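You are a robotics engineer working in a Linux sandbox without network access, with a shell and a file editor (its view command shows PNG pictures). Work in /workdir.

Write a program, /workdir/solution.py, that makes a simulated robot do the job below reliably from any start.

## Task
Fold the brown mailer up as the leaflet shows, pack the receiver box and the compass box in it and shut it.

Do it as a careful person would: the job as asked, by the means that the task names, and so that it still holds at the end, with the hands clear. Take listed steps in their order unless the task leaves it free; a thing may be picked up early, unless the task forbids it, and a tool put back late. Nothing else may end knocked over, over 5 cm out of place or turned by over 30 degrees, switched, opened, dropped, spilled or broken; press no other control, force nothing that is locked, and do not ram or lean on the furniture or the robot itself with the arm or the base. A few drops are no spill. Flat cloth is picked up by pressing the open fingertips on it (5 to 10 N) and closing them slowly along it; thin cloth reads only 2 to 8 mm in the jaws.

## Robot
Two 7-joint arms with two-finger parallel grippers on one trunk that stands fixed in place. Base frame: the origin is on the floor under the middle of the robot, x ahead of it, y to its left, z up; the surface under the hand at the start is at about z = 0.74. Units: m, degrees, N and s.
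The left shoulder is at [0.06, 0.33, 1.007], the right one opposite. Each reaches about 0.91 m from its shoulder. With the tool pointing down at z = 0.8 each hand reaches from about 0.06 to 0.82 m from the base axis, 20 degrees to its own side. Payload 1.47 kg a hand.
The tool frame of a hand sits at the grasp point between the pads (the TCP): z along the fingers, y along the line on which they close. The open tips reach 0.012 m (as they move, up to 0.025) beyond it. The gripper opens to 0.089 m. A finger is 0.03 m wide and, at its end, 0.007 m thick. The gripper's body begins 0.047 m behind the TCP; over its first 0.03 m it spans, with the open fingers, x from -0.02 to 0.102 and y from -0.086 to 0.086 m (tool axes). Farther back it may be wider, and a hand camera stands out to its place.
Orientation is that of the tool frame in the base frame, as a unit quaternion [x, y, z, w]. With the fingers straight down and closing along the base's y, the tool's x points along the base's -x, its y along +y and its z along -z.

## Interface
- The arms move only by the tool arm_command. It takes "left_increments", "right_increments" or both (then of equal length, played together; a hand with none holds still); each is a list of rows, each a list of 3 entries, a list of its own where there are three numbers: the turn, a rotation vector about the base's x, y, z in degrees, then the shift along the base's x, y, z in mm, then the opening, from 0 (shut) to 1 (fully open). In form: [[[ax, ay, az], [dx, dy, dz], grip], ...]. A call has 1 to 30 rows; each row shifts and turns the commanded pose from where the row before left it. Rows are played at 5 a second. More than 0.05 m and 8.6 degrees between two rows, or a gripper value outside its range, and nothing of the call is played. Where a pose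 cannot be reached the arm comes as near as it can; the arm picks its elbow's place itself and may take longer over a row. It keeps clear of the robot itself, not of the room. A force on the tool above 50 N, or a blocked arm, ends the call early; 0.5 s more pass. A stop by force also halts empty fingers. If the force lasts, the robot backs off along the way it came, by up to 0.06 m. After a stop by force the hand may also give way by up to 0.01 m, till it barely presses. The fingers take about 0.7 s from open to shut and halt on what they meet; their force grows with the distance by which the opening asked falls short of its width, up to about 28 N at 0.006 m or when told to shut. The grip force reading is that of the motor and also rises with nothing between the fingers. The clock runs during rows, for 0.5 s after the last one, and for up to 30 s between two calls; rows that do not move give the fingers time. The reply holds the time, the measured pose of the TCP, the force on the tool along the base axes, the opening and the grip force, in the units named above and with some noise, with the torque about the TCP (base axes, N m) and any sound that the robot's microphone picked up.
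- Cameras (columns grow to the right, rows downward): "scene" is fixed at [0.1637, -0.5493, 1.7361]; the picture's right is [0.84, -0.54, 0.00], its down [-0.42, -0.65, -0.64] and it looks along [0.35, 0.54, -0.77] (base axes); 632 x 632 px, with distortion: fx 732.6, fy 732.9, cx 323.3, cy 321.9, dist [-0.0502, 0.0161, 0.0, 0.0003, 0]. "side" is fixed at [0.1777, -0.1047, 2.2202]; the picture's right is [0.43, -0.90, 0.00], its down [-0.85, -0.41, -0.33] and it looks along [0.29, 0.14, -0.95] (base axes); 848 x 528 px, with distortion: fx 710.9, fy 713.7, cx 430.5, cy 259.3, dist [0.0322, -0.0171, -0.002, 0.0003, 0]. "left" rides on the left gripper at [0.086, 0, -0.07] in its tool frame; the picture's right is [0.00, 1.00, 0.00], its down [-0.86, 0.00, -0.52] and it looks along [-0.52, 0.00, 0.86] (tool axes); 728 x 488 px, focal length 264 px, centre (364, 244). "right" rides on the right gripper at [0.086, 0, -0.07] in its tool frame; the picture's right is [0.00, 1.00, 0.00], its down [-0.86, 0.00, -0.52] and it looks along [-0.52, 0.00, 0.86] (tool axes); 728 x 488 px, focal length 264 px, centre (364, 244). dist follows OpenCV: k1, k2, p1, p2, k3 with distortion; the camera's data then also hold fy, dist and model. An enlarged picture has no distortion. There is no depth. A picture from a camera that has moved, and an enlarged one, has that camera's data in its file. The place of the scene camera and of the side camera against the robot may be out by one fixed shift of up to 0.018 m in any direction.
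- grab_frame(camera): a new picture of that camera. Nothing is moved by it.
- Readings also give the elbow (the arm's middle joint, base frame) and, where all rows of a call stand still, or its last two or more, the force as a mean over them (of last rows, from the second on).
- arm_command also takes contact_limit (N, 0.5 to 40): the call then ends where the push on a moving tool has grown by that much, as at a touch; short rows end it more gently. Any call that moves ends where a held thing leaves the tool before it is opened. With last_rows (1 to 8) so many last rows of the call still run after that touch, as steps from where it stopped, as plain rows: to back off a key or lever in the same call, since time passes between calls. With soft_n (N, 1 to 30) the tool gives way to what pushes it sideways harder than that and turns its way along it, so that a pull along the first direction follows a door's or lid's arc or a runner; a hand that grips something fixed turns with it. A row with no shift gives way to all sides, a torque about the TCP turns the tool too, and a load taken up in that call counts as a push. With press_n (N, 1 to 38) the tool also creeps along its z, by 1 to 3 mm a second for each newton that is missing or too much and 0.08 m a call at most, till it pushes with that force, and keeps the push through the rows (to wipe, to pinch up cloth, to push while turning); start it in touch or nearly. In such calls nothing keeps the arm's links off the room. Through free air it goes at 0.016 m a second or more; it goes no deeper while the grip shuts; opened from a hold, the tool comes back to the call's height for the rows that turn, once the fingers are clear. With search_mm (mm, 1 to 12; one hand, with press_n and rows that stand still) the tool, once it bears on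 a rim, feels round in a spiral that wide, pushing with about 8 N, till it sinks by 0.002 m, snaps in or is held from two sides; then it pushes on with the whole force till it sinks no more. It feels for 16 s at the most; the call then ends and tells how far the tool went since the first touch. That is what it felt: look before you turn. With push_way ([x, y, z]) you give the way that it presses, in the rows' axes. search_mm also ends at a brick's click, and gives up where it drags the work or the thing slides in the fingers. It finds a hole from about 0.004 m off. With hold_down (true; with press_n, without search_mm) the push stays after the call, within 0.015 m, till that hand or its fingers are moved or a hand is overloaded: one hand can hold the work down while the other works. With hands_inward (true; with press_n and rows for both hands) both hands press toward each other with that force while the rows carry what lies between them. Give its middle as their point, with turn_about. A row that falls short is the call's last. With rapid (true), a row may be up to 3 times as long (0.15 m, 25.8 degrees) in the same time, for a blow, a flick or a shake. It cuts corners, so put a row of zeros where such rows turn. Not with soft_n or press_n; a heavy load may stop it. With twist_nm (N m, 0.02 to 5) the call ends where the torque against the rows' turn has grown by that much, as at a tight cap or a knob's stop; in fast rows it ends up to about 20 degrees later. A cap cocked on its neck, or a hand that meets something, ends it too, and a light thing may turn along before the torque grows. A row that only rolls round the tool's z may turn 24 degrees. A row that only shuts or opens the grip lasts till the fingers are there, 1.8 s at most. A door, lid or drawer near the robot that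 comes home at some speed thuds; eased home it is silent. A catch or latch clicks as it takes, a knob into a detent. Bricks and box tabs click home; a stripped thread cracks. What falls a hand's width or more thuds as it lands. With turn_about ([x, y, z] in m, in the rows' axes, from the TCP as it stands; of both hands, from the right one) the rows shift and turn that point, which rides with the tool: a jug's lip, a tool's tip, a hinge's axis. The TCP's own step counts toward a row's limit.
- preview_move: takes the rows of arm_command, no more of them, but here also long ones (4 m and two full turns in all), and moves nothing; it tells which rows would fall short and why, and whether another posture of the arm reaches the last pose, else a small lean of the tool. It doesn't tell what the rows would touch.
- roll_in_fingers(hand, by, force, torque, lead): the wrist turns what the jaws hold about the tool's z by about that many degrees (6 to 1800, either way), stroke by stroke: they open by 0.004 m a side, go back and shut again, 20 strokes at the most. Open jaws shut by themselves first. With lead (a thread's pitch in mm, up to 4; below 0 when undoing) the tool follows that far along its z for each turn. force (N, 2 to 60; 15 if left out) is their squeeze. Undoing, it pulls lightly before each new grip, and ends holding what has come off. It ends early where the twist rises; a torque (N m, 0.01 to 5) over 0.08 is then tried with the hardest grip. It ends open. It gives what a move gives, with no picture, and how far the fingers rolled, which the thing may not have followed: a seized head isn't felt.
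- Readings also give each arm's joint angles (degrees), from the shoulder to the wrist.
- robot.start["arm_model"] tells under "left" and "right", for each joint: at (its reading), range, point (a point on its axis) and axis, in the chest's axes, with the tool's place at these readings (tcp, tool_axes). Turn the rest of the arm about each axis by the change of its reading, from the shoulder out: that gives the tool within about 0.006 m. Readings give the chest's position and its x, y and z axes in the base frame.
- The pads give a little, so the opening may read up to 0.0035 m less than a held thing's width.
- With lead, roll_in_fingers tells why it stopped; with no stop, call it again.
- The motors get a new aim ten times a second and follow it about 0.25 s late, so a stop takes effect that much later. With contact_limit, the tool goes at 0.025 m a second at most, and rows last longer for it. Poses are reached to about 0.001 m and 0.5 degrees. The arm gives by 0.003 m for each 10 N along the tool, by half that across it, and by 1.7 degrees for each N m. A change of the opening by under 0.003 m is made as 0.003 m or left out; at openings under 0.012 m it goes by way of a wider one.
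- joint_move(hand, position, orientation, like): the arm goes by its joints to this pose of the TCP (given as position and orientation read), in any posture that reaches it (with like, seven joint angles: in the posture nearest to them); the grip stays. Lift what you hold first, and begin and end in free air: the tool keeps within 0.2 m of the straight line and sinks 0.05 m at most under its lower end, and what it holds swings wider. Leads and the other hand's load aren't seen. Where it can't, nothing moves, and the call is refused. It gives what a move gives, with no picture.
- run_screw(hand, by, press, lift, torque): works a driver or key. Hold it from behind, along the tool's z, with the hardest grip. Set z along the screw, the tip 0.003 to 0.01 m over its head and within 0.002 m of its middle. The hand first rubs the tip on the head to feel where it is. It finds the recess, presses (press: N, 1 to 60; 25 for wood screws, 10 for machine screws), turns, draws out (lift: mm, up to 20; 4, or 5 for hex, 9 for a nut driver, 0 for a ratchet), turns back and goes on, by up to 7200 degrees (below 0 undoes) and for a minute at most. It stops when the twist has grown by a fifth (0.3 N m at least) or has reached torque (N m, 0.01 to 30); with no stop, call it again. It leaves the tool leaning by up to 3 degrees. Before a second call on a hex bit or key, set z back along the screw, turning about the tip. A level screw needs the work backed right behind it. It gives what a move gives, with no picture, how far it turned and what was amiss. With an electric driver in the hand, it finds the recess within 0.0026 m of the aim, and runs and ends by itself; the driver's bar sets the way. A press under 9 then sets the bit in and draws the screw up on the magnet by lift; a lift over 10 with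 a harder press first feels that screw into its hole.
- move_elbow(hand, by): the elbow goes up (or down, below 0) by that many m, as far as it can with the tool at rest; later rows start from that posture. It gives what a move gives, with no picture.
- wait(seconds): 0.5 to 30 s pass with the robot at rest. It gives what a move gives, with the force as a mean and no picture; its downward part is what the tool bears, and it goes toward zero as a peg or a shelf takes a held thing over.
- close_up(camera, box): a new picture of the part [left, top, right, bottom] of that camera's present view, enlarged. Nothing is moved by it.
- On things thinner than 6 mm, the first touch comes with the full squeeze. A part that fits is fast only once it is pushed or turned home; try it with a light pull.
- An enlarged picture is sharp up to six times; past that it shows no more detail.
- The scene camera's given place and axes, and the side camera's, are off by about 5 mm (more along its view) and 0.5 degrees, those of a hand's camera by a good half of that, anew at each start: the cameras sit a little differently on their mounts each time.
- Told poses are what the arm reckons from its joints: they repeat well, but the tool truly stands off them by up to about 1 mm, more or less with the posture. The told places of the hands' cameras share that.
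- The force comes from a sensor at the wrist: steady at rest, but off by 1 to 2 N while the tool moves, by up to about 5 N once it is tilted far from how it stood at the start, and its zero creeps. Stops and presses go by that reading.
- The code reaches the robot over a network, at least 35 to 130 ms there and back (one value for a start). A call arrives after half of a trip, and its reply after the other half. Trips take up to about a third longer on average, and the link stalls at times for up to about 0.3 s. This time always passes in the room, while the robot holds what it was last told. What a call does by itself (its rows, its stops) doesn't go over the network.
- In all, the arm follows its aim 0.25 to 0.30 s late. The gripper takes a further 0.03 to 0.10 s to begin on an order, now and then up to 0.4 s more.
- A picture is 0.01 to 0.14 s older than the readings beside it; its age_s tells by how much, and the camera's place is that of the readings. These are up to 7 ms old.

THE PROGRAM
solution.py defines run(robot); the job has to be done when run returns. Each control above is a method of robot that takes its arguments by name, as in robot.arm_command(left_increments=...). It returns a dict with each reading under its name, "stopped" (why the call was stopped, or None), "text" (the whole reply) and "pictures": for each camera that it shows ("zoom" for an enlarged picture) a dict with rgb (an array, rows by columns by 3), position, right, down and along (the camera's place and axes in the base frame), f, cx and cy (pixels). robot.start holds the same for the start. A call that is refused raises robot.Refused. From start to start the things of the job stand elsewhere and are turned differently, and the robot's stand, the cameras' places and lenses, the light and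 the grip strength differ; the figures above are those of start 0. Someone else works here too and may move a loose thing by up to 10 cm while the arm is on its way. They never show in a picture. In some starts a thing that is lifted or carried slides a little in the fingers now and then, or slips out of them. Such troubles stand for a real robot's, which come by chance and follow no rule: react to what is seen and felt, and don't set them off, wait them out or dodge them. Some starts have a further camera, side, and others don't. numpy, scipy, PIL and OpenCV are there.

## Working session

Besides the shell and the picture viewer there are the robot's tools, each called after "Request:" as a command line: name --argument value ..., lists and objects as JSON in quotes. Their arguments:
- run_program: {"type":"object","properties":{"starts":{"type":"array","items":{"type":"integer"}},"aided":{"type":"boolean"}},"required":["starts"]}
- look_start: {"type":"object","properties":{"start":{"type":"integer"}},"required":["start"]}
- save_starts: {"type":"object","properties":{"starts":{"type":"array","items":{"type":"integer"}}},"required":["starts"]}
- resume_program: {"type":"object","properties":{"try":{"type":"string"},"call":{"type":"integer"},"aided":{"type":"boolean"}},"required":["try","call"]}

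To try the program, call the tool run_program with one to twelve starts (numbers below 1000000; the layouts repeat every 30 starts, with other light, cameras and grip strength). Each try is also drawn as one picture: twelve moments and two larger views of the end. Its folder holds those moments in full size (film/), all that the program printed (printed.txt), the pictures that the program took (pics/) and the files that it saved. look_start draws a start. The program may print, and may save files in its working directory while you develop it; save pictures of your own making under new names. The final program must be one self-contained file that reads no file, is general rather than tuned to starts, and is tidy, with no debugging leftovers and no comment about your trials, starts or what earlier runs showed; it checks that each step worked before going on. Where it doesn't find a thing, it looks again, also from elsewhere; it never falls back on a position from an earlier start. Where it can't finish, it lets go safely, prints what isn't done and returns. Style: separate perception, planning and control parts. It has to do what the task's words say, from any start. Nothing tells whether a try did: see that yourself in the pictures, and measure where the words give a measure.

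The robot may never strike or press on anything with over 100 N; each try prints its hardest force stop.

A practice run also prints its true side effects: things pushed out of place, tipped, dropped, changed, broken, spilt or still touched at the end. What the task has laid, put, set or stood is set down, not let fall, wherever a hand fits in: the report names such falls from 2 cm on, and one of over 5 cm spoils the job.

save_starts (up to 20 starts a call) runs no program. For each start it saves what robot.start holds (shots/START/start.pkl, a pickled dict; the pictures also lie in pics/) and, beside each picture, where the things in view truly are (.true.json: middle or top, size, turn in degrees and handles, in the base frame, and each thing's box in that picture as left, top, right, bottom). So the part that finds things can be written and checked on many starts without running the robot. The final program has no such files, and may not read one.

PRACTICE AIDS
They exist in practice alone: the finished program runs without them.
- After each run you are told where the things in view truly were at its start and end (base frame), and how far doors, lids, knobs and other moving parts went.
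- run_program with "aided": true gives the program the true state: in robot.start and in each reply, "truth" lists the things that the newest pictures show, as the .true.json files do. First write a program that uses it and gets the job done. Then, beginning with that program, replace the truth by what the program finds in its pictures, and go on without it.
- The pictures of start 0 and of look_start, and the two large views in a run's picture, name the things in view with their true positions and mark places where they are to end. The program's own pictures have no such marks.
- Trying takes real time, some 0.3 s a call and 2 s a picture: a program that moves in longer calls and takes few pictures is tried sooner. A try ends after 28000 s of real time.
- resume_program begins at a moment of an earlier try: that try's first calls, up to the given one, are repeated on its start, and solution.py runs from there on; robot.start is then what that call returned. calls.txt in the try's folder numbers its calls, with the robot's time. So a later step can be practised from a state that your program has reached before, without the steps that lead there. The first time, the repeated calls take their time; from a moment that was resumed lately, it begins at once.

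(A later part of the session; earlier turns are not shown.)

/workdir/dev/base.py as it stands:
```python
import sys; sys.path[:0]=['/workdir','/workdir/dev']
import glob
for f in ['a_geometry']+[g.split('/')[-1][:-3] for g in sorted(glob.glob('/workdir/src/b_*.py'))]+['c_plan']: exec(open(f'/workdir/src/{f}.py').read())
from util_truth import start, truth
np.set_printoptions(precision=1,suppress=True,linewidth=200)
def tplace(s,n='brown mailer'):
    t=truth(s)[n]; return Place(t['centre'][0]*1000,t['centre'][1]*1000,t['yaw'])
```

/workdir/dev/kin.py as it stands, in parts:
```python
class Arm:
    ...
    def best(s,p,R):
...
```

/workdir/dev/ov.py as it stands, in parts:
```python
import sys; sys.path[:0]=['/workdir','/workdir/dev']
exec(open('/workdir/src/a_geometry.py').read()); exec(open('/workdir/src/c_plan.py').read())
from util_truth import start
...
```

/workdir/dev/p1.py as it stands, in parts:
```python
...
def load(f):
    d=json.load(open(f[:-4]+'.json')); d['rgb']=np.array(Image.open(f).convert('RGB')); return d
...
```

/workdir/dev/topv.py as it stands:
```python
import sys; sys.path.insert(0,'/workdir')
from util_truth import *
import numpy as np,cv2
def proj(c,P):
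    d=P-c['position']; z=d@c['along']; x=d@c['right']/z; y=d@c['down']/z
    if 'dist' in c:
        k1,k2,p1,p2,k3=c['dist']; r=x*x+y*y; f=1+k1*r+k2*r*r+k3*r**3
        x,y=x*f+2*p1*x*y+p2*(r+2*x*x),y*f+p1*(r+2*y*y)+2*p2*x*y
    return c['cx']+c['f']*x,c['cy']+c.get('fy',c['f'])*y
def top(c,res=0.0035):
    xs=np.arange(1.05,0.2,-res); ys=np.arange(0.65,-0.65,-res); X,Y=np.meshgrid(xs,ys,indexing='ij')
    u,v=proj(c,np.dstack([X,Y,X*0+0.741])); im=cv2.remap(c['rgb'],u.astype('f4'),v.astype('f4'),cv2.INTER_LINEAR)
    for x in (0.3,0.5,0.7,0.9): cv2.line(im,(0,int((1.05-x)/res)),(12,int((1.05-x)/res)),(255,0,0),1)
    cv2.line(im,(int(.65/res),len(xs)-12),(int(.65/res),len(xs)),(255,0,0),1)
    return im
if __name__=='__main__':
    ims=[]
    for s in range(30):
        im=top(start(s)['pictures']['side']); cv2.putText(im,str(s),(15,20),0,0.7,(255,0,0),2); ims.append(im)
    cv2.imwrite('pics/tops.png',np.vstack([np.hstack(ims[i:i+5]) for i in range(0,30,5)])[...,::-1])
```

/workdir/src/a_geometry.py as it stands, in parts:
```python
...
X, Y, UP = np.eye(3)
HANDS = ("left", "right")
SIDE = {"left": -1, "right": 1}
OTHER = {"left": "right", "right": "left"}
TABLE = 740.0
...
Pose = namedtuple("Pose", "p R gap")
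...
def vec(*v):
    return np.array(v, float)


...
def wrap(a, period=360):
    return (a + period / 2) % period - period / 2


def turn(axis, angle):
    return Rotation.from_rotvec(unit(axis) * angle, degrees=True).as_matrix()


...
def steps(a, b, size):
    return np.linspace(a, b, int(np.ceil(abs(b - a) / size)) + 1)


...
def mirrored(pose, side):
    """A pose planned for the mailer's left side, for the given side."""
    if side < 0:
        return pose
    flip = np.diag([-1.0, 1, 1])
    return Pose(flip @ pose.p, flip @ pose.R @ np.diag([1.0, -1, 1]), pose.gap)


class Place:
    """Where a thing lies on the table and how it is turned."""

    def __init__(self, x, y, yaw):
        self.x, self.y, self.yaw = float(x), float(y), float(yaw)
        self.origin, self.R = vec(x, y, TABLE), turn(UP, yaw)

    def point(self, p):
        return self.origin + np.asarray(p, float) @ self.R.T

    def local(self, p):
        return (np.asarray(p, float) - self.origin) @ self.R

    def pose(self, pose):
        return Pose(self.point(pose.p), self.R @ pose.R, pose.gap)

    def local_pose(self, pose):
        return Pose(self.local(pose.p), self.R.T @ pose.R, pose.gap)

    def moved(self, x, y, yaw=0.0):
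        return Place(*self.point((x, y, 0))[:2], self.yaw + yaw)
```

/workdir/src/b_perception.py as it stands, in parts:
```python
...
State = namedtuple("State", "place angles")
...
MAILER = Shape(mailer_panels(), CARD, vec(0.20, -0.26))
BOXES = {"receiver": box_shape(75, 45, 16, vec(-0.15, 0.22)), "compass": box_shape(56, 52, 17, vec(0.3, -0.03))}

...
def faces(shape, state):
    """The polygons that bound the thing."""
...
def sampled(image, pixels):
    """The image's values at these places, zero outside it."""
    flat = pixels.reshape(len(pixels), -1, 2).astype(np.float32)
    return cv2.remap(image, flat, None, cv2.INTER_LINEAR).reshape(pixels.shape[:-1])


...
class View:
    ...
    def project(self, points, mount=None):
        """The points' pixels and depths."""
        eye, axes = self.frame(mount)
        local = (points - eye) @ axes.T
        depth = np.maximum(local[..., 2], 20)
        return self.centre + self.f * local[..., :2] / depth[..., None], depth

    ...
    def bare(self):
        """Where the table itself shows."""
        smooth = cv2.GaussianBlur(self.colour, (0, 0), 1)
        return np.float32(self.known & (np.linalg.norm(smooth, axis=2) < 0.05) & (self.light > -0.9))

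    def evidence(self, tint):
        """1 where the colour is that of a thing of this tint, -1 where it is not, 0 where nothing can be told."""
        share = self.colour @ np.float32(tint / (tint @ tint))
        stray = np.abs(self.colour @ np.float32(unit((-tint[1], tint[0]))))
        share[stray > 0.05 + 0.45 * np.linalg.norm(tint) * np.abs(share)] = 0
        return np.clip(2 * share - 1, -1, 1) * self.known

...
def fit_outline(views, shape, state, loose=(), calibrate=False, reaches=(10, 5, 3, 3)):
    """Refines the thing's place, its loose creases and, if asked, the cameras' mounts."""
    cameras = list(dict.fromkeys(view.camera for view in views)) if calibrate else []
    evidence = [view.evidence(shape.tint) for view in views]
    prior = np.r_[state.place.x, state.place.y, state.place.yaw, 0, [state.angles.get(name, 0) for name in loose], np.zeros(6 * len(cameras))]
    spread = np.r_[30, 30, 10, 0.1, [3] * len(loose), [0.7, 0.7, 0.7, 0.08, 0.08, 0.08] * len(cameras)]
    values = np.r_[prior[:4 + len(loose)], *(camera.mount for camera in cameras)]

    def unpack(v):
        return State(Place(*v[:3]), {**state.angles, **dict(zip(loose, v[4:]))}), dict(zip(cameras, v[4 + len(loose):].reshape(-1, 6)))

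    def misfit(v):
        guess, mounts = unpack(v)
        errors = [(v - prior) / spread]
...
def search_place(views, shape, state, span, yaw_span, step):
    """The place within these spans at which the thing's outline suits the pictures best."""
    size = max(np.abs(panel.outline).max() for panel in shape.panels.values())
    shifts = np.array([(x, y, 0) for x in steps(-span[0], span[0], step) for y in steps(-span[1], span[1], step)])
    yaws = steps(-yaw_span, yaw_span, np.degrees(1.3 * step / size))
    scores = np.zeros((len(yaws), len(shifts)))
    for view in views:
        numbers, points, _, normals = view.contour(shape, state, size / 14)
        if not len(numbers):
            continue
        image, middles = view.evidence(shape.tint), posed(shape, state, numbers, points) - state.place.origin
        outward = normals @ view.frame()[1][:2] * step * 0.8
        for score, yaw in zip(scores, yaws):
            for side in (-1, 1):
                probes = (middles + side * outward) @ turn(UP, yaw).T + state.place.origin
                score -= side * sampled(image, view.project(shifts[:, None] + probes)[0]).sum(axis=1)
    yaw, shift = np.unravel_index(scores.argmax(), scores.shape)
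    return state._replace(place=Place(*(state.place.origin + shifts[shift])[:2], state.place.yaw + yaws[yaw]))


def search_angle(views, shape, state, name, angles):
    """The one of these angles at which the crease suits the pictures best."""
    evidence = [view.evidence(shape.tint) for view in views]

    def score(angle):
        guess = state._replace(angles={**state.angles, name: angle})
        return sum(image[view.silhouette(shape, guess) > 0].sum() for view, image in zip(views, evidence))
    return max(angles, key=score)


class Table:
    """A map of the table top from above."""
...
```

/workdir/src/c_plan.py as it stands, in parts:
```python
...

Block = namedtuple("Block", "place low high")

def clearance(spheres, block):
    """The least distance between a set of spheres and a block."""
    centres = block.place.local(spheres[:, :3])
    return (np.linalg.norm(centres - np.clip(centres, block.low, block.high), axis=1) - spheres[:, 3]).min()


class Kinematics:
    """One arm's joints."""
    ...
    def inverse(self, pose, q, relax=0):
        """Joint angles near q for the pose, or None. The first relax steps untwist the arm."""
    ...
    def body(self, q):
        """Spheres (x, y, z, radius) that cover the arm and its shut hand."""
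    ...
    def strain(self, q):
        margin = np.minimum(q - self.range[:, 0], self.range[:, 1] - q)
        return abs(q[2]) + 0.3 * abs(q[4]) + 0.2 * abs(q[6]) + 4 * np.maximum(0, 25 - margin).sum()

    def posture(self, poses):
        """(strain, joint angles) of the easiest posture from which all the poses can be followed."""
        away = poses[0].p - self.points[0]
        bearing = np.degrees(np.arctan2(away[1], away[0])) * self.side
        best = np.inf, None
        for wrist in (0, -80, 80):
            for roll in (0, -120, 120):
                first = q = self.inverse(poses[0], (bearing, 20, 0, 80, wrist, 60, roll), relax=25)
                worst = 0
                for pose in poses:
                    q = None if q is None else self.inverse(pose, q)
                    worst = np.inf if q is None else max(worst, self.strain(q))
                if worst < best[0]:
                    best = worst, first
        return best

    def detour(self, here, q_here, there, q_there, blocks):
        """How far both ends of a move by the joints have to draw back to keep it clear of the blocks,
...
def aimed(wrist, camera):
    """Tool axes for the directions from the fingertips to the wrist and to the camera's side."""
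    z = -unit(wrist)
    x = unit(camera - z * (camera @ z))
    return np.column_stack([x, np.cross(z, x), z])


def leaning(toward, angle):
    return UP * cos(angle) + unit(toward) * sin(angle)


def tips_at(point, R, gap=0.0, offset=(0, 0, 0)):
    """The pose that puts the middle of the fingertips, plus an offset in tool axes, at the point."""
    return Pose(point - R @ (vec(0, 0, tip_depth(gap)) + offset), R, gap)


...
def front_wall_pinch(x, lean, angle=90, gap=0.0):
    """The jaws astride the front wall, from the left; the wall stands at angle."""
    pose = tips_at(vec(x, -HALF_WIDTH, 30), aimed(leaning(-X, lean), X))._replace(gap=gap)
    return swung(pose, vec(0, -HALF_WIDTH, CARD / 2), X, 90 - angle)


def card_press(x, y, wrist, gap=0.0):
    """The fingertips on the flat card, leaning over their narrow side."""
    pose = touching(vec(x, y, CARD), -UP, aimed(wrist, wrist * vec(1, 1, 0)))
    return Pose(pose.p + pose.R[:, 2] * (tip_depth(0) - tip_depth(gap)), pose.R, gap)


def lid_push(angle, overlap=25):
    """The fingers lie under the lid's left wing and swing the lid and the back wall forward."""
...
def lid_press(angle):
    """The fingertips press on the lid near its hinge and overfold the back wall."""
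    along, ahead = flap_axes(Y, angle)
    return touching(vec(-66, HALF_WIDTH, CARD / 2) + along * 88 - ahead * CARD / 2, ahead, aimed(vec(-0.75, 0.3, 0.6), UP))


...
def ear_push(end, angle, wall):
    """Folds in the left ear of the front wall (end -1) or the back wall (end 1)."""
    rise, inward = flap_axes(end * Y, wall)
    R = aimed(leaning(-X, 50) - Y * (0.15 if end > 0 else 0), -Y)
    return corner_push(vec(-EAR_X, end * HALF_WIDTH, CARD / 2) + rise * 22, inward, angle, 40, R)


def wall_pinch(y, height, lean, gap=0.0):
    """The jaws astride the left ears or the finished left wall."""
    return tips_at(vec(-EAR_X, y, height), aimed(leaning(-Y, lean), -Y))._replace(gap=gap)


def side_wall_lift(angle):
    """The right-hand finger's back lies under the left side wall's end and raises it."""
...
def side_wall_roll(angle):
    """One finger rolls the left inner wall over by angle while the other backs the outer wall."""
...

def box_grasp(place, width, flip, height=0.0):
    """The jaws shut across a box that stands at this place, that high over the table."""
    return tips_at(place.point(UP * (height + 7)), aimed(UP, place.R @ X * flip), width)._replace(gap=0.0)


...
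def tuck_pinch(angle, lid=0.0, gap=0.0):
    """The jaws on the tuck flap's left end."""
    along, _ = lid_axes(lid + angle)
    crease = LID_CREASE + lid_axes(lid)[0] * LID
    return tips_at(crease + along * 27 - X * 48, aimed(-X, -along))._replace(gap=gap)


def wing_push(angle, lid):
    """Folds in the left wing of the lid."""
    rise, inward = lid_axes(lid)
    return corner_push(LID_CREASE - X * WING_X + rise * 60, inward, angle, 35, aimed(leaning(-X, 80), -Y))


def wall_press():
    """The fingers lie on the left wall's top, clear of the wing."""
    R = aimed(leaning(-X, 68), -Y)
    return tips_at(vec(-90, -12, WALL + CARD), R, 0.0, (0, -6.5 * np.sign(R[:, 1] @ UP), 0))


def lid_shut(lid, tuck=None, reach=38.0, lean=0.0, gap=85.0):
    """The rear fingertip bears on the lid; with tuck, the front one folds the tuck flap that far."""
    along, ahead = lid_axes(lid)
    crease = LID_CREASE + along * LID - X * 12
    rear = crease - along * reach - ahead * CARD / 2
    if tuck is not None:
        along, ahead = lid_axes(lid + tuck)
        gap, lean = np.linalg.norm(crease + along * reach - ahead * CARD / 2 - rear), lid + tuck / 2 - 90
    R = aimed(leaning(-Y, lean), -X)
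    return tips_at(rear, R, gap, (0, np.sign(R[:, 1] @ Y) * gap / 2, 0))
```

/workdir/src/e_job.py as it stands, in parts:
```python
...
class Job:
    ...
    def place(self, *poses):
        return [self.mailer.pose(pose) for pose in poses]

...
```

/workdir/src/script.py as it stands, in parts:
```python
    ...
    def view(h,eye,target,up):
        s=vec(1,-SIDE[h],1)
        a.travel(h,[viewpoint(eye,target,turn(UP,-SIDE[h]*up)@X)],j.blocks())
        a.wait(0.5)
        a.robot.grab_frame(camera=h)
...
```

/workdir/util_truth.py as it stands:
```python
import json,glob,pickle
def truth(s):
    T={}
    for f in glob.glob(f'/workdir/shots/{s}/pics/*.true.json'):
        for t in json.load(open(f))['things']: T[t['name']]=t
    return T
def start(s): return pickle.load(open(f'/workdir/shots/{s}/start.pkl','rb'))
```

View /workdir/pics/m.png

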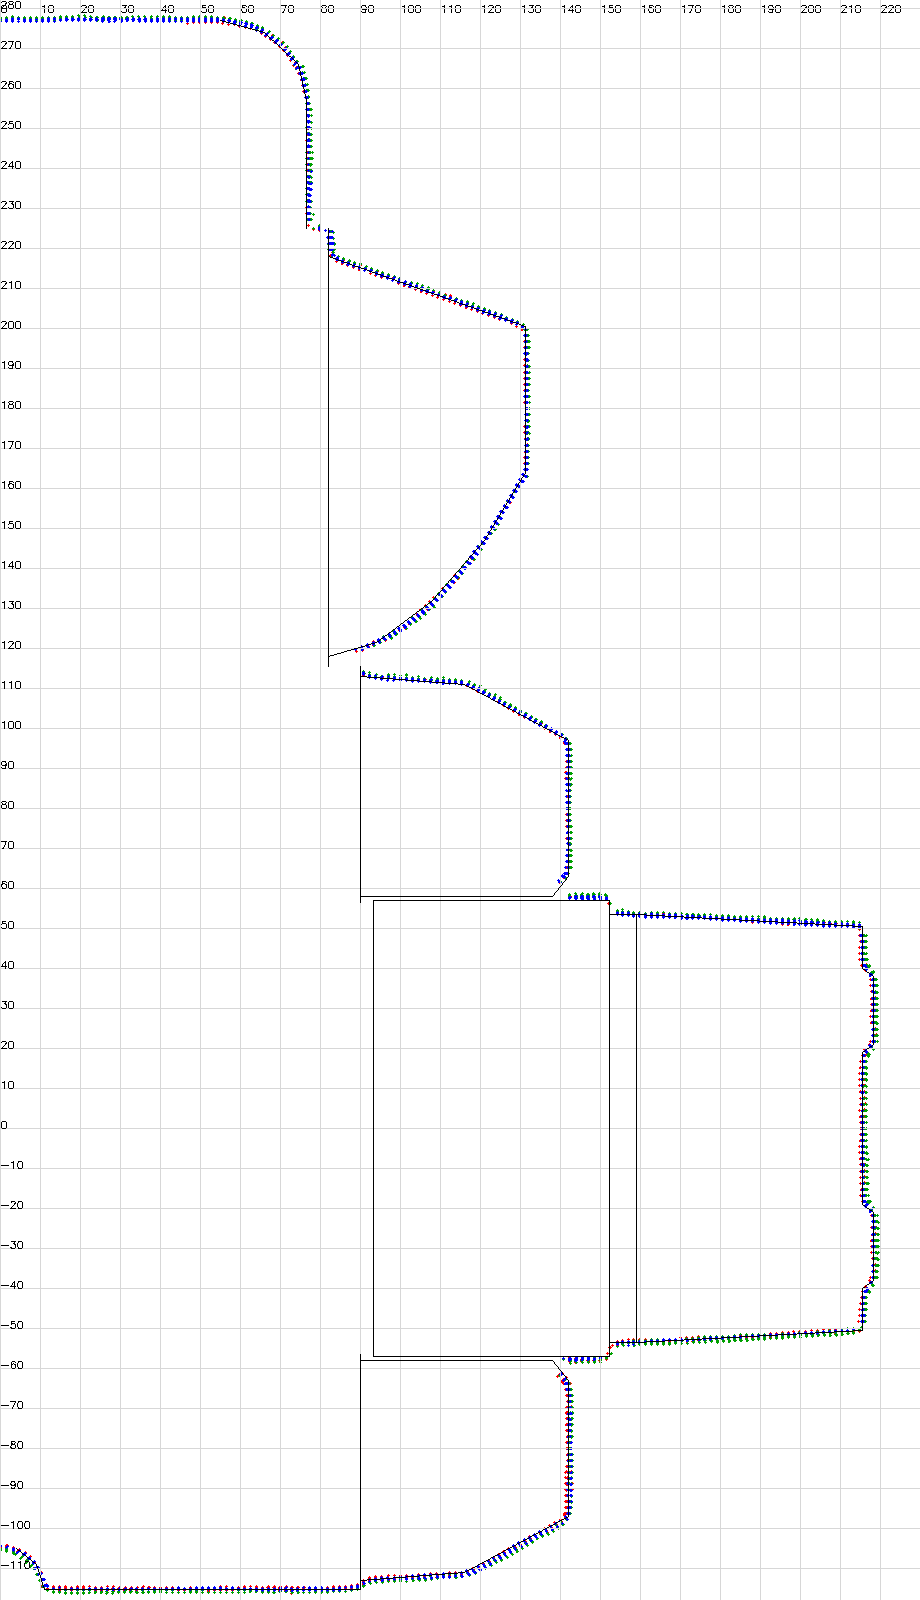

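```bash
cd /workdir && python3 - <<'EOF'
s=open('src/a_geometry.py').read()
s=s.replace('''    """Where a thing lies on the table and how it is turned."""

    def __init__(self, x, y, yaw):
        self.x, self.y, self.yaw = float(x), float(y), float(yaw)
        self.origin, self.R = vec(x, y, TABLE), turn(UP, yaw)
''','''    """Where a thing lies, how it is turned, and how high it is over the table."""

    def __init__(self, x, y, yaw, height=0.0):
        self.x, self.y, self.yaw, self.height = float(x), float(y), float(yaw), height
        self.origin, self.R = vec(x, y, TABLE + height), turn(UP, yaw)
''')
s=s.replace('''    def local_pose(self, pose):
        return Pose(self.local(pose.p), self.R.T @ pose.R, pose.gap)

    def moved(self, x, y, yaw=0.0):
        return Place(*self.point((x, y, 0))[:2], self.yaw + yaw)
''','''    def moved(self, x, y, yaw=0.0, height=0.0):
        return Place(*self.point((x, y, 0))[:2], self.yaw + yaw, self.height + height)
''')
s=s.replace('''OTHER = {''','''OUTWARD = {"left": Y, "right": -Y}
OTHER = {''')
open('src/a_geometry.py','w').write(s)

s=open('src/b_perception.py').read()
s=s.replace("State(Place(*v[:3]), {","State(Place(*v[:3], state.place.height), {")
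s=s.replace("state.place.yaw + yaws[yaw]))","state.place.yaw + yaws[yaw], state.place.height))")
s=s.replace("[0.7, 0.7, 0.7, 0.08, 0.08, 0.08]","[0.7, 0.7, 1.5, 0.08, 0.08, 0.08]")
s=s.replace('vec(-0.15, 0.22)','vec(-0.10, 0.16)').replace('vec(0.3, -0.03)','vec(0.2, -0.025)')
s=s.replace('''def search_angle(''','''def search_table(views, shape, size):
    """The thing's state, from a search round the largest patch of its colour."""
    reach = Table.GRID[:150, 35:-35] + UP * shape.thickness
    seen = np.max([sampled(view.evidence(shape.tint), view.project(reach)[0]) for view in views], axis=0)
    patch = cv2.GaussianBlur(np.maximum(seen, 0), (0, 0), size / 3 / Table.CELL)
    start = State(Place(*reach.reshape(-1, 3)[patch.argmax(), :2], 0), {})
    return search_place(views, shape, start, (size / 2, size / 2), 180, 3 + size / 25)


def search_angle(''')
s=s.replace('''    """The place within these spans at which the thing's outline suits the pictures best."""''','''    """The place within these spans at which the thing's outline suits the pictures best."""''')
s+='''
    def cells(self, points):
        return np.int32(np.round((np.asarray(points)[..., 1::-1] - self.GRID[0, 0, 1::-1]) / self.CELL))

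    def cover(self, polygons):
        mask = np.zeros(self.bare.shape, np.uint8)
        for polygon in polygons:
            cv2.fillPoly(mask, [self.cells(polygon)], 1)
        return mask > 0

    def distance(self, mask):
        """For each cell, how far the nearest cell of the mask is."""
        return cv2.distanceTransform(np.uint8(~mask), cv2.DIST_L2, 5) * self.CELL

    def at(self, values, points):
        return sampled(values, self.cells(points)[:, None])[:, 0]

    def clear(self, things):
        """Notes that these things may be moved: what else is not bare table is in the way."""
        movable = self.distance(self.cover(face for thing in things for face in faces(*thing))) < 14
        taken = ~self.bare & ~movable & (self.GRID[..., 0] > self.edge + 8)
        self.room = self.distance(cv2.morphologyEx(np.uint8(taken), cv2.MORPH_OPEN, np.ones((3, 3))) > 0)
'''
open('src/b_perception.py','w').write(s)

s=open('src/c_plan.py').read()
s+='''

def drag_way(start, goal):
    """The places that the mailer passes: first it is slid, then it is turned."""
    slide = np.linspace((start.x, start.y), (goal.x, goal.y), 6)
    return [Place(x, y, start.yaw) for x, y in slide] + \\
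           [Place(goal.x, goal.y, start.yaw + a) for a in steps(0, wrap(goal.yaw - start.yaw), 10)[1:]]


def patch(place, x0, x1, y0, y1):
    return place.point([(x0, y0, 0), (x1, y0, 0), (x1, y1, 0), (x0, y1, 0)])


def needed_ground(start, goal):
    """The parts of the table that the mailer and the fingers sweep."""
    blank = [face for face in faces(MAILER, State(Place(0, 0, 0), {})) if np.ptp(face[:, 2]) == 0]
    ground = [place.point(face) for place in drag_way(start, goal) for face in blank]
    return ground + [patch(start, -45, 45, -180, -110), patch(goal, -270, -120, 150, 220), patch(goal, -330, 330, -60, 5)]


def folding_place(table, start, boxes):
    """Where to lay the blank: front wall toward the robot, clear of what is on the table."""
    outline = np.vstack([np.c_[panel.outline, np.zeros(len(panel.outline))] for panel in MAILER.panels.values()])

    def cost(goal):
        points = np.vstack([place.point(outline) for place in drag_way(start, goal)[2:]])
        crowded = max(0, 24 - table.at(table.room, points).min())
        free = table.distance(table.cover(needed_ground(start, goal)))
        in_the_way = sum(table.at(free, [box.origin])[0] < BOX_ROOM for box in boxes)
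        return 40 * crowded + 60 * in_the_way + abs(goal.y) + 0.4 * abs(goal.x - 490) + max(0, table.edge + 90 - goal.x)
    return min((Place(table.edge + x, y, -90) for x in (58, 70, 85, 100, 120) for y in range(-75, 76, 25)), key=cost)


def parking_place(table, ground, box, hand):
    """The nearest spot on the hand's side where the box is out of the way, or None if it is so already."""
    free = table.distance(table.cover(ground))
    if table.at(free, [box.origin])[0] >= BOX_ROOM:
        return None
    shoulder = vec(60, 0, TABLE) + OUTWARD[hand] * 330
    short = np.maximum(0, BOX_ROOM + 20 - free) + np.maximum(0, 75 - table.room) + np.maximum(0, table.edge + 65 - table.GRID[..., 0])
    far = np.maximum(0, np.linalg.norm(table.GRID - shoulder, axis=2) - 680)
    cost = 20 * (short + far) + np.linalg.norm(table.GRID - box.origin, axis=2)
    return Place(*table.GRID.reshape(-1, 3)[cost.argmin(), :2], box.yaw)
'''
s=s.replace("Block = namedtuple","BOX_ROOM = 55\nBlock = namedtuple")
s=s.replace('''def box_grasp(place, width, flip, height=0.0):
    """The jaws shut across a box that stands at this place, that high over the table."""
    return tips_at(place.point(UP * (height + 7)), aimed(UP, place.R @ X * flip), width)._replace(gap=0.0)
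''','''def box_grasp(place, width):
    """The jaws shut across a box that stands at this place."""
    return tips_at(place.point(UP * 6), aimed(UP, place.R @ X), width)._replace(gap=0.0)
''')
open('src/c_plan.py','w').write(s)
EOF
cat > dev/l1.py <<'EOF'
exec(open('/workdir/dev/p1.py').read().split("if __name__")[0])
from topv import proj
ims=[]
for s in range(30):
    S=start(s); T=Table.__new__(Table); c=S['pictures']['side']
    # rough stand-in for the survey: only the table edge and leaflet from hand-measured side picture are not available, so kinematics only
K={h:Kinematics(start(5),h) for h in HANDS}
def at(m,h,*p): return [m.pose(mirrored(q,SIDE[h])) for q in p]
ops={'lidpush':lambda:[lid_push(a) for a in steps(10,100,30)]+[lid_press(a) for a in (105,148)],'press0':lambda:[card_press(-15,0,vec(-0.7,-0.2,1))],'press1':lambda:[card_press(-172,0,vec(-0.45,0,1),76)],
'pinchF':lambda:[front_wall_pinch(-45,25,83)],'earB':lambda:[ear_push(1,a,82) for a in (0,70,152)],'earF':lambda:[ear_push(-1,a,82) for a in (0,70,152)],'ears':lambda:[wall_pinch(1.5,18,4)],
'side':lambda:[side_wall_lift(a) for a in (20,50,88)]+[side_wall_roll(a) for a in (0,90,160)],'hold':lambda:[wall_pinch(-25,30,20)],'tuck':lambda:[tuck_pinch(a) for a in (0,55,110)],'wing':lambda:[wing_push(a,0) for a in (0,70,150)],'wpress':lambda:[wall_press()],
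'shut':lambda:[lid_shut(0),lid_shut(55),lid_shut(55,113),lid_shut(68,113),lid_shut(93,lean=-5)],'pack':lambda:[box_grasp(Place(-30,0,-90),50)._replace(p=vec(-30,0,30))]}
for n,f in ops.items():
    print(n.ljust(8),*[np.array([K[h].posture(at(Place(x,y,-90),h,*f()))[0] for x in (385,440,500,560,610)]).round() for h,y in (('left',-60),('left',60),('right',0))])
EOF
python3 dev/l1.py
```

```text
lidpush  [62. 70. 70. 67. inf] [62. 64. 64. 62. inf] [67. 67. 67. 65. inf]
press0   [43. 44. 46. 46. 44.] [40. 40. 41. 42. 42.] [42. 42. 44. 44. 43.]
press1   [34. 34. 33. 31. 30.] [27. 28. 28. 28. 27.] [30. 31. 31. 30. 29.]
pinchF   [50. 50. 49. 46. 43.] [78. 47. 44. 48. 47.] [50. 49. 48. 48. 46.]
earB     [66. 66. 47. 56. 65.] [60. 60. 60. 61. 60.] [64. 63. 50. 57. 63.]
earF     [68. 58. 57. 57. 50.] [74. 55. 54. 54. 54.] [77. 56. 56. 56. 47.]
ears     [31. 33. 35. 36. 36.] [31. 34. 46. 56. 63.] [30. 33. 36. 37. 40.]
side     [inf inf inf inf inf] [ inf  inf  inf  86. 107.] [261.  inf  inf  87.  inf]
hold     [33. 35. 35. 34. 33.] [68. 37. 39. 36. 36.] [34. 36. 37. 35. 34.]
tuck     [49. 48. 52. 54. 56.] [44. 47. 45. 52. 53.] [46. 48. 49. 53. 54.]
wing     [62. 63. 64. 66. 67.] [53. 55. 57. 60. 62.] [57. 59. 61. 63. 65.]
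wpress   [53. 54. 56. 58. 47.] [45. 47. 50. 52. 54.] [49. 51. 53. 55. 56.]
shut     [ inf  inf  inf 170. 117.] [ inf  inf  inf  inf 139.] [ inf  inf  inf  inf 128.]
pack     [31. 33. 34. 35. 33.] [30. 34. 37. 40. 48.] [31. 34. 33. 36. 37.]
```

```bash
cd /workdir && cat > dev/l2.py <<'EOF'
exec(open('/workdir/dev/base.py').read())
K={h:Kinematics(start(5),h) for h in HANDS}
print(K['left'].range.T)
def at(m,h,*p): return [m.pose(mirrored(q,SIDE[h])) for q in p]
ops={'side':lambda:[side_wall_lift(a) for a in steps(20,88,17)]+[side_wall_roll(a) for a in steps(0,160,20)]+[wall_pinch(-28,4,0)],
'shut':lambda:[lid_shut(0),lid_shut(55),lid_shut(55,80),lid_shut(55,113),lid_shut(68,113),lid_shut(70,lean=15),lid_shut(93,lean=-5)]}
np.set_printoptions(precision=0)
for n,f in ops.items():
  for x in (440,510,580):
    for h in ('left',):
        P=at(Place(x,20,-90),h,*f()); st,q=K[h].posture(P[:2]); print(n,x,h,round(st),K[h].posture(P)[0])
        for i,p in enumerate(P):
            q=K[h].inverse(p,q)
            if q is None: print('   fail',i); break
            if i%3==0 or i==len(P)-1: print('   ',i,q, K[h].posture([p]))
EOF
python3 dev/l2.py
```

```text
[[-175. -116. -175.   -3. -175.  -95. -175.]
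 [ 175.  118.  175.  181.  175.  178.  175.]]
side 440 left 45 inf
    0 [ -6.   9.   1. 146.  60.  47. 124.] (np.float64(43.685477065710316), array([ -6.,   9.,   1., 146.,  60.,  47., 124.]))
    3 [  2.  -6.   8. 149.  54.  45. 148.] (np.float64(46.21687248479424), array([ 11.,  -6.,  -1., 149.,  53.,  44., 149.]))
    6 [  6.  -5.  15. 147.  48.  38. 163.] (np.float64(102.93102876667326), array([ 21.,  -5.,   0., 147.,  46.,  37., 164.]))
    9 [  9.   2.  19. 145.  40.  29. 173.] (np.float64(132.84826408256657), array([ 117.,  -34.,  -96.,  146.,  -31.,   26., -135.]))
   fail 10
side 510 left 46 inf
    0 [ -6.  19.   2. 133.  57.  49. 129.] (np.float64(44.88752715303744), array([ -6.,  19.,   2., 133.,  57.,  49., 129.]))
    3 [  2.   6.   6. 135.  50.  46. 150.] (np.float64(45.351717896105654), array([  8.,   6.,   0., 135.,  50.,  46., 150.]))
    6 [  8.   6.  10. 133.  42.  40. 165.] (np.float64(65.40369784723467), array([  24.,   31.,  -21.,  103., -131.,  -55.,  -26.]))
   fail 9
side 580 left 47 90.32835475208698
    0 [ -7.  28.   3. 118.  52.  52. 135.] (np.float64(45.73849403394005), array([ -7.,  28.,   3., 118.,  52.,  52., 135.]))
    3 [  2.  17.   5. 120.  46.  49. 154.] (np.float64(57.7381024027157), array([  5.,  17.,   1., 120.,  47.,  50., 153.]))
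    6 [  9.  17.   5. 119.  38.  44. 167.] (np.float64(69.06996712482494), array([  24.,   46.,  -26.,   81., -128.,  -66.,  -22.]))
   fail 9
shut 440 left 27 inf
    0 [ 39.  10.  -2. 119.   0.  51. 127.] (np.float64(27.20933187846576), array([ 39.,  10.,  -2., 119.,   0.,  51., 127.]))
    3 [ 44.   1.  -1. 141. -35.  26. 163.] (np.float64(95.48754758875872), array([ 44.,   1.,  -0., 141., -35.,  26., 163.]))
   fail 4
shut 510 left 27 inf
    0 [ 35.  20.  -3. 104.   1.  55. 122.] (np.float64(27.396619117047496), array([ 35.,  20.,  -3., 104.,   1.,  55., 122.]))
    3 [ 46.   9.  -9. 131. -29.  25. 152.] (np.float64(57.03295705206049), array([ 41.,   9.,  -3., 131., -30.,  25., 154.]))
   fail 4
shut 580 left 28 inf
    0 [ 32.  32.  -3.  87.   2.  61. 118.] (np.float64(27.66902298101785), array([ 32.,  32.,  -3.,  87.,   2.,  61., 118.]))
    3 [ 45.  18. -12. 120. -19.  25. 140.] (np.float64(43.69627781099072), array([ 42.,  18.,  -9., 120., -21.,  26., 142.]))
   fail 4
```

```bash
cd /workdir && python3 - <<'EOF'
import pickle,numpy as np,glob
np.set_printoptions(precision=0,suppress=True,linewidth=200)
for r,h in (('043','left'),('045','right'),('050','right')):
    R=pickle.load(open(glob.glob(f'runs/{r}*/rec.pkl')[0],'rb'))
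    print(r,*[x[1] for x in R if x[0]==h][:13],sep='\n  ')
EOF
```

```text
043
  [  30.   11.    8.  142.   83.   10. -136.]
  [  30.   11.    8.  142.   83.   10. -136.]
  [  30.   -4.    4.  147.   50.   17. -103.]
  [  30.   -4.    4.  147.   50.   17. -103.]
  [ -9.  18.  -2. 133.  54.  52. 127.]
  [ -6.  18.   1. 134.  58.  49. 129.]
  [  6.   5.   8. 135.  46.  42. 159.]
  [ 74.  21. -48. 128.  43.  40. 175.]
  [ 95.  50. -71. 120.  54.  57. 175.]
  [ 95.  50. -71. 121.  54.  56. 174.]
  [ 95.  50. -71. 121.  54.  56. 174.]
  [ 94.  50. -70. 121.  55.  56. 174.]
  [ 94.  50. -70. 121.  55.  55. 173.]
045
  [  26.   14.    5.  118.   -5.   44. -146.]
  [   1.   46.  -19.  105. -119.  -64.  -60.]
  [   5.   45.  -17.  107. -117.  -61.  -58.]
  [  26.   33.  -21.  102. -128.  -56.  -27.]
  [  45.   44.  -30.   87. -141.  -55.   -1.]
  [  54.   56.  -38.   74. -150.  -62.   14.]
  [  52.   52.  -36.   80. -148.  -58.    8.]
  [  52.   53.  -36.   81. -147.  -57.    8.]
  [  52.   53.  -36.   80. -147.  -57.    8.]
  [  52.   53.  -36.   81. -147.  -57.    8.]
  [  53.   48.  -39.   78. -150.  -64.   10.]
  [  53.   48.  -39.   78. -150.  -64.   10.]
  [  51.   51.  -38.   73. -148.  -66.   10.]
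050
  [-25.  21.   2. 106.  67. 102. 139.]
  [-25.  21.   2. 105.  67. 102. 139.]
  [ 36.  24.  -1.  85.   0.  71. 124.]
  [ 36.  27.  -1.  93.   0.  61. 124.]
  [ 37.  22.  -0. 100.   0.  58. 126.]
  [ 39.  19.   0. 112.  -0.  49. 129.]
  [ 49.  13.  -8. 125. -26.  28. 153.]
  [ 94.  21. -53. 133. -40.  11. 174.]
  [ 58.  23. -21. 109.  13.  54. 120.]
  [ 58.  23. -20. 111.  14.  52. 119.]
  [ 58.  25. -20. 111.  14.  50. 119.]
  [ 59.  18. -21. 108.  11.  60. 122.]
```

```bash
cd /workdir && python3 - <<'EOF'
s=open('src/c_plan.py').read()
old=s[s.index("        for wrist in (0, -80, 80):"):s.index("        return best\n\n    def detour")]
new='''        for (twist, bend), roll in product(((0, 60), (-80, 60), (80, 60), (-130, -60), (130, -60)), (0, -120, 120)):
            first = q = self.inverse(poses[0], (bearing, 20, 0, 80, twist, bend, roll), relax=25)
            worst = 0
            for pose in poses:
                q = None if q is None or worst > best[0] else self.inverse(pose, q)
                worst = np.inf if q is None else max(worst, self.strain(q))
            if worst < best[0]:
                best = worst, first
'''
s=s.replace(old,new)
s=s.replace('''def lid_shut(lid, tuck=None, reach=38.0, lean=0.0, gap=85.0):''','''def lid_shut(lid, tuck=None, reach=38.0, lean=0.0, gap=85.0, camera=X):''').replace("R = aimed(leaning(-Y, lean), -X)","R = aimed(leaning(-Y, lean), camera)")
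open('src/c_plan.py','w').write(s)
EOF
cat > dev/l2.py <<'EOF'
exec(open('/workdir/dev/base.py').read())
import time
K={h:Kinematics(start(5),h) for h in HANDS}
def at(m,h,*p): return [m.pose(mirrored(q,SIDE[h])) for q in p]
ops={'side':lambda:[side_wall_lift(a) for a in steps(20,88,17)]+[side_wall_roll(a) for a in steps(0,160,20)]+[wall_pinch(-28,4,0)],
'shut':lambda:[lid_shut(0),lid_shut(55),lid_shut(55,80),lid_shut(55,113),lid_shut(68,113),lid_shut(70,lean=15),lid_shut(93,lean=-5)]}
np.set_printoptions(precision=0)
for n,f in ops.items():
  for x in (440,500,560,610):
    for h,y in (('left',-50),('left',50)):
        m=Place(x,y,-90); P=at(m,h,*f()); t=time.time(); st,q=K[h].posture(P); t=time.time()-t; q0=q
        if q is None: print(n,x,y,'none'); continue
        c=[]
        for p in P:
            q=K[h].inverse(p,q); b=K[h].body(q)[:30]; c.append((clearance(b,Block(m,vec(-130,50,0),vec(130,60,225))),(b[:,2]-b[:,3]).min()-TABLE,(b[:,0]+b[:,3]).max()-x))
        print(n,x,y,round(st),q0,q,np.min(c,0)[:2],np.max(c,0)[2].round(),round(t,2))
EOF
python3 dev/l2.py
```

```text
side 440 -50 113 [   4.   34.  -13.  129. -111.  -52.  -68.] [  58.   44.  -29.   94. -154.  -49.   19.] [  0. 131.] 123.0 0.2
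side 440 50 134 [  -8.   37.  -16.  123. -122.  -58.  -71.] [  47.   34.  -25.  110. -159.  -41.    9.] [ -0. 131.] 123.0 0.21
side 500 -50 86 [   7.   42.  -16.  113. -113.  -57.  -59.] [  54.   54.  -34.   78. -147.  -58.   13.] [ -0. 134.] 123.0 0.2
side 500 50 98 [  -3.   45.  -19.  108. -120.  -64.  -64.] [  46.   44.  -33.   95. -150.  -50.    0.] [ -0. 132.] 123.0 0.21
side 560 -50 124 [   6.   51.  -15.   93. -118.  -62.  -48.] [  44.   67.  -35.   53. -145.  -69.   15.] [  0. 139.] 123.0 0.19
side 560 50 86 [  -0.   55.  -22.   89. -119.  -71.  -55.] [  42.   56.  -38.   77. -143.  -60.   -3.] [ -0. 135.] 123.0 0.18
side 610 -50 none
side 610 50 116 [  -2.   64.  -22.   68. -119.  -76.  -44.] [  34.   69.  -41.   52. -140.  -70.    1.] [ -0. 140.] 123.0 0.19
shut 440 -50 31 [ 41.  18.   2. 108.  -1.  54. -47.] [ 43.  18.   4. 120.   3.  45. -45.] [ 83. 205.] 65.0 0.17
shut 440 50 34 [ 36.   7.  -2. 122.   0.  50. -56.] [ 35.   8.   3. 135.   4.  42. -55.] [ 88. 205.] 65.0 0.15
shut 500 -50 37 [ 37.  26.   2.  95.  -1.  58. -50.] [ 39.  25.   4. 109.   2.  49. -49.] [ 88. 205.] 65.0 0.16
shut 500 50 33 [ 28.  16.   2. 111.  -1.  53. -59.] [ 30.  15.   4. 124.   2.  45. -58.] [ 88. 205.] 65.0 0.15
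shut 560 -50 37 [ 34.  36.   3.  80.  -2.  64. -53.] [ 34.  33.   6.  96.   0.  55. -51.] [ 88. 205.] 65.0 0.17
shut 560 50 44 [ 25.  26.   2.  97.  -1.  58. -62.] [ 27.  23.   4. 112.   1.  49. -61.] [ 88. 205.] 65.0 0.16
shut 610 -50 37 [ 32.  47.   3.  62.  -2.  71. -56.] [ 31.  41.   6.  84.  -1.  60. -53.] [ 88. 205.] 65.0 0.17
shut 610 50 45 [ 23.  35.   3.  82.  -2.  63. -63.] [ 21.  31.   7. 100.  -2.  54. -61.] [ 88. 205.] 65.0 0.17
```

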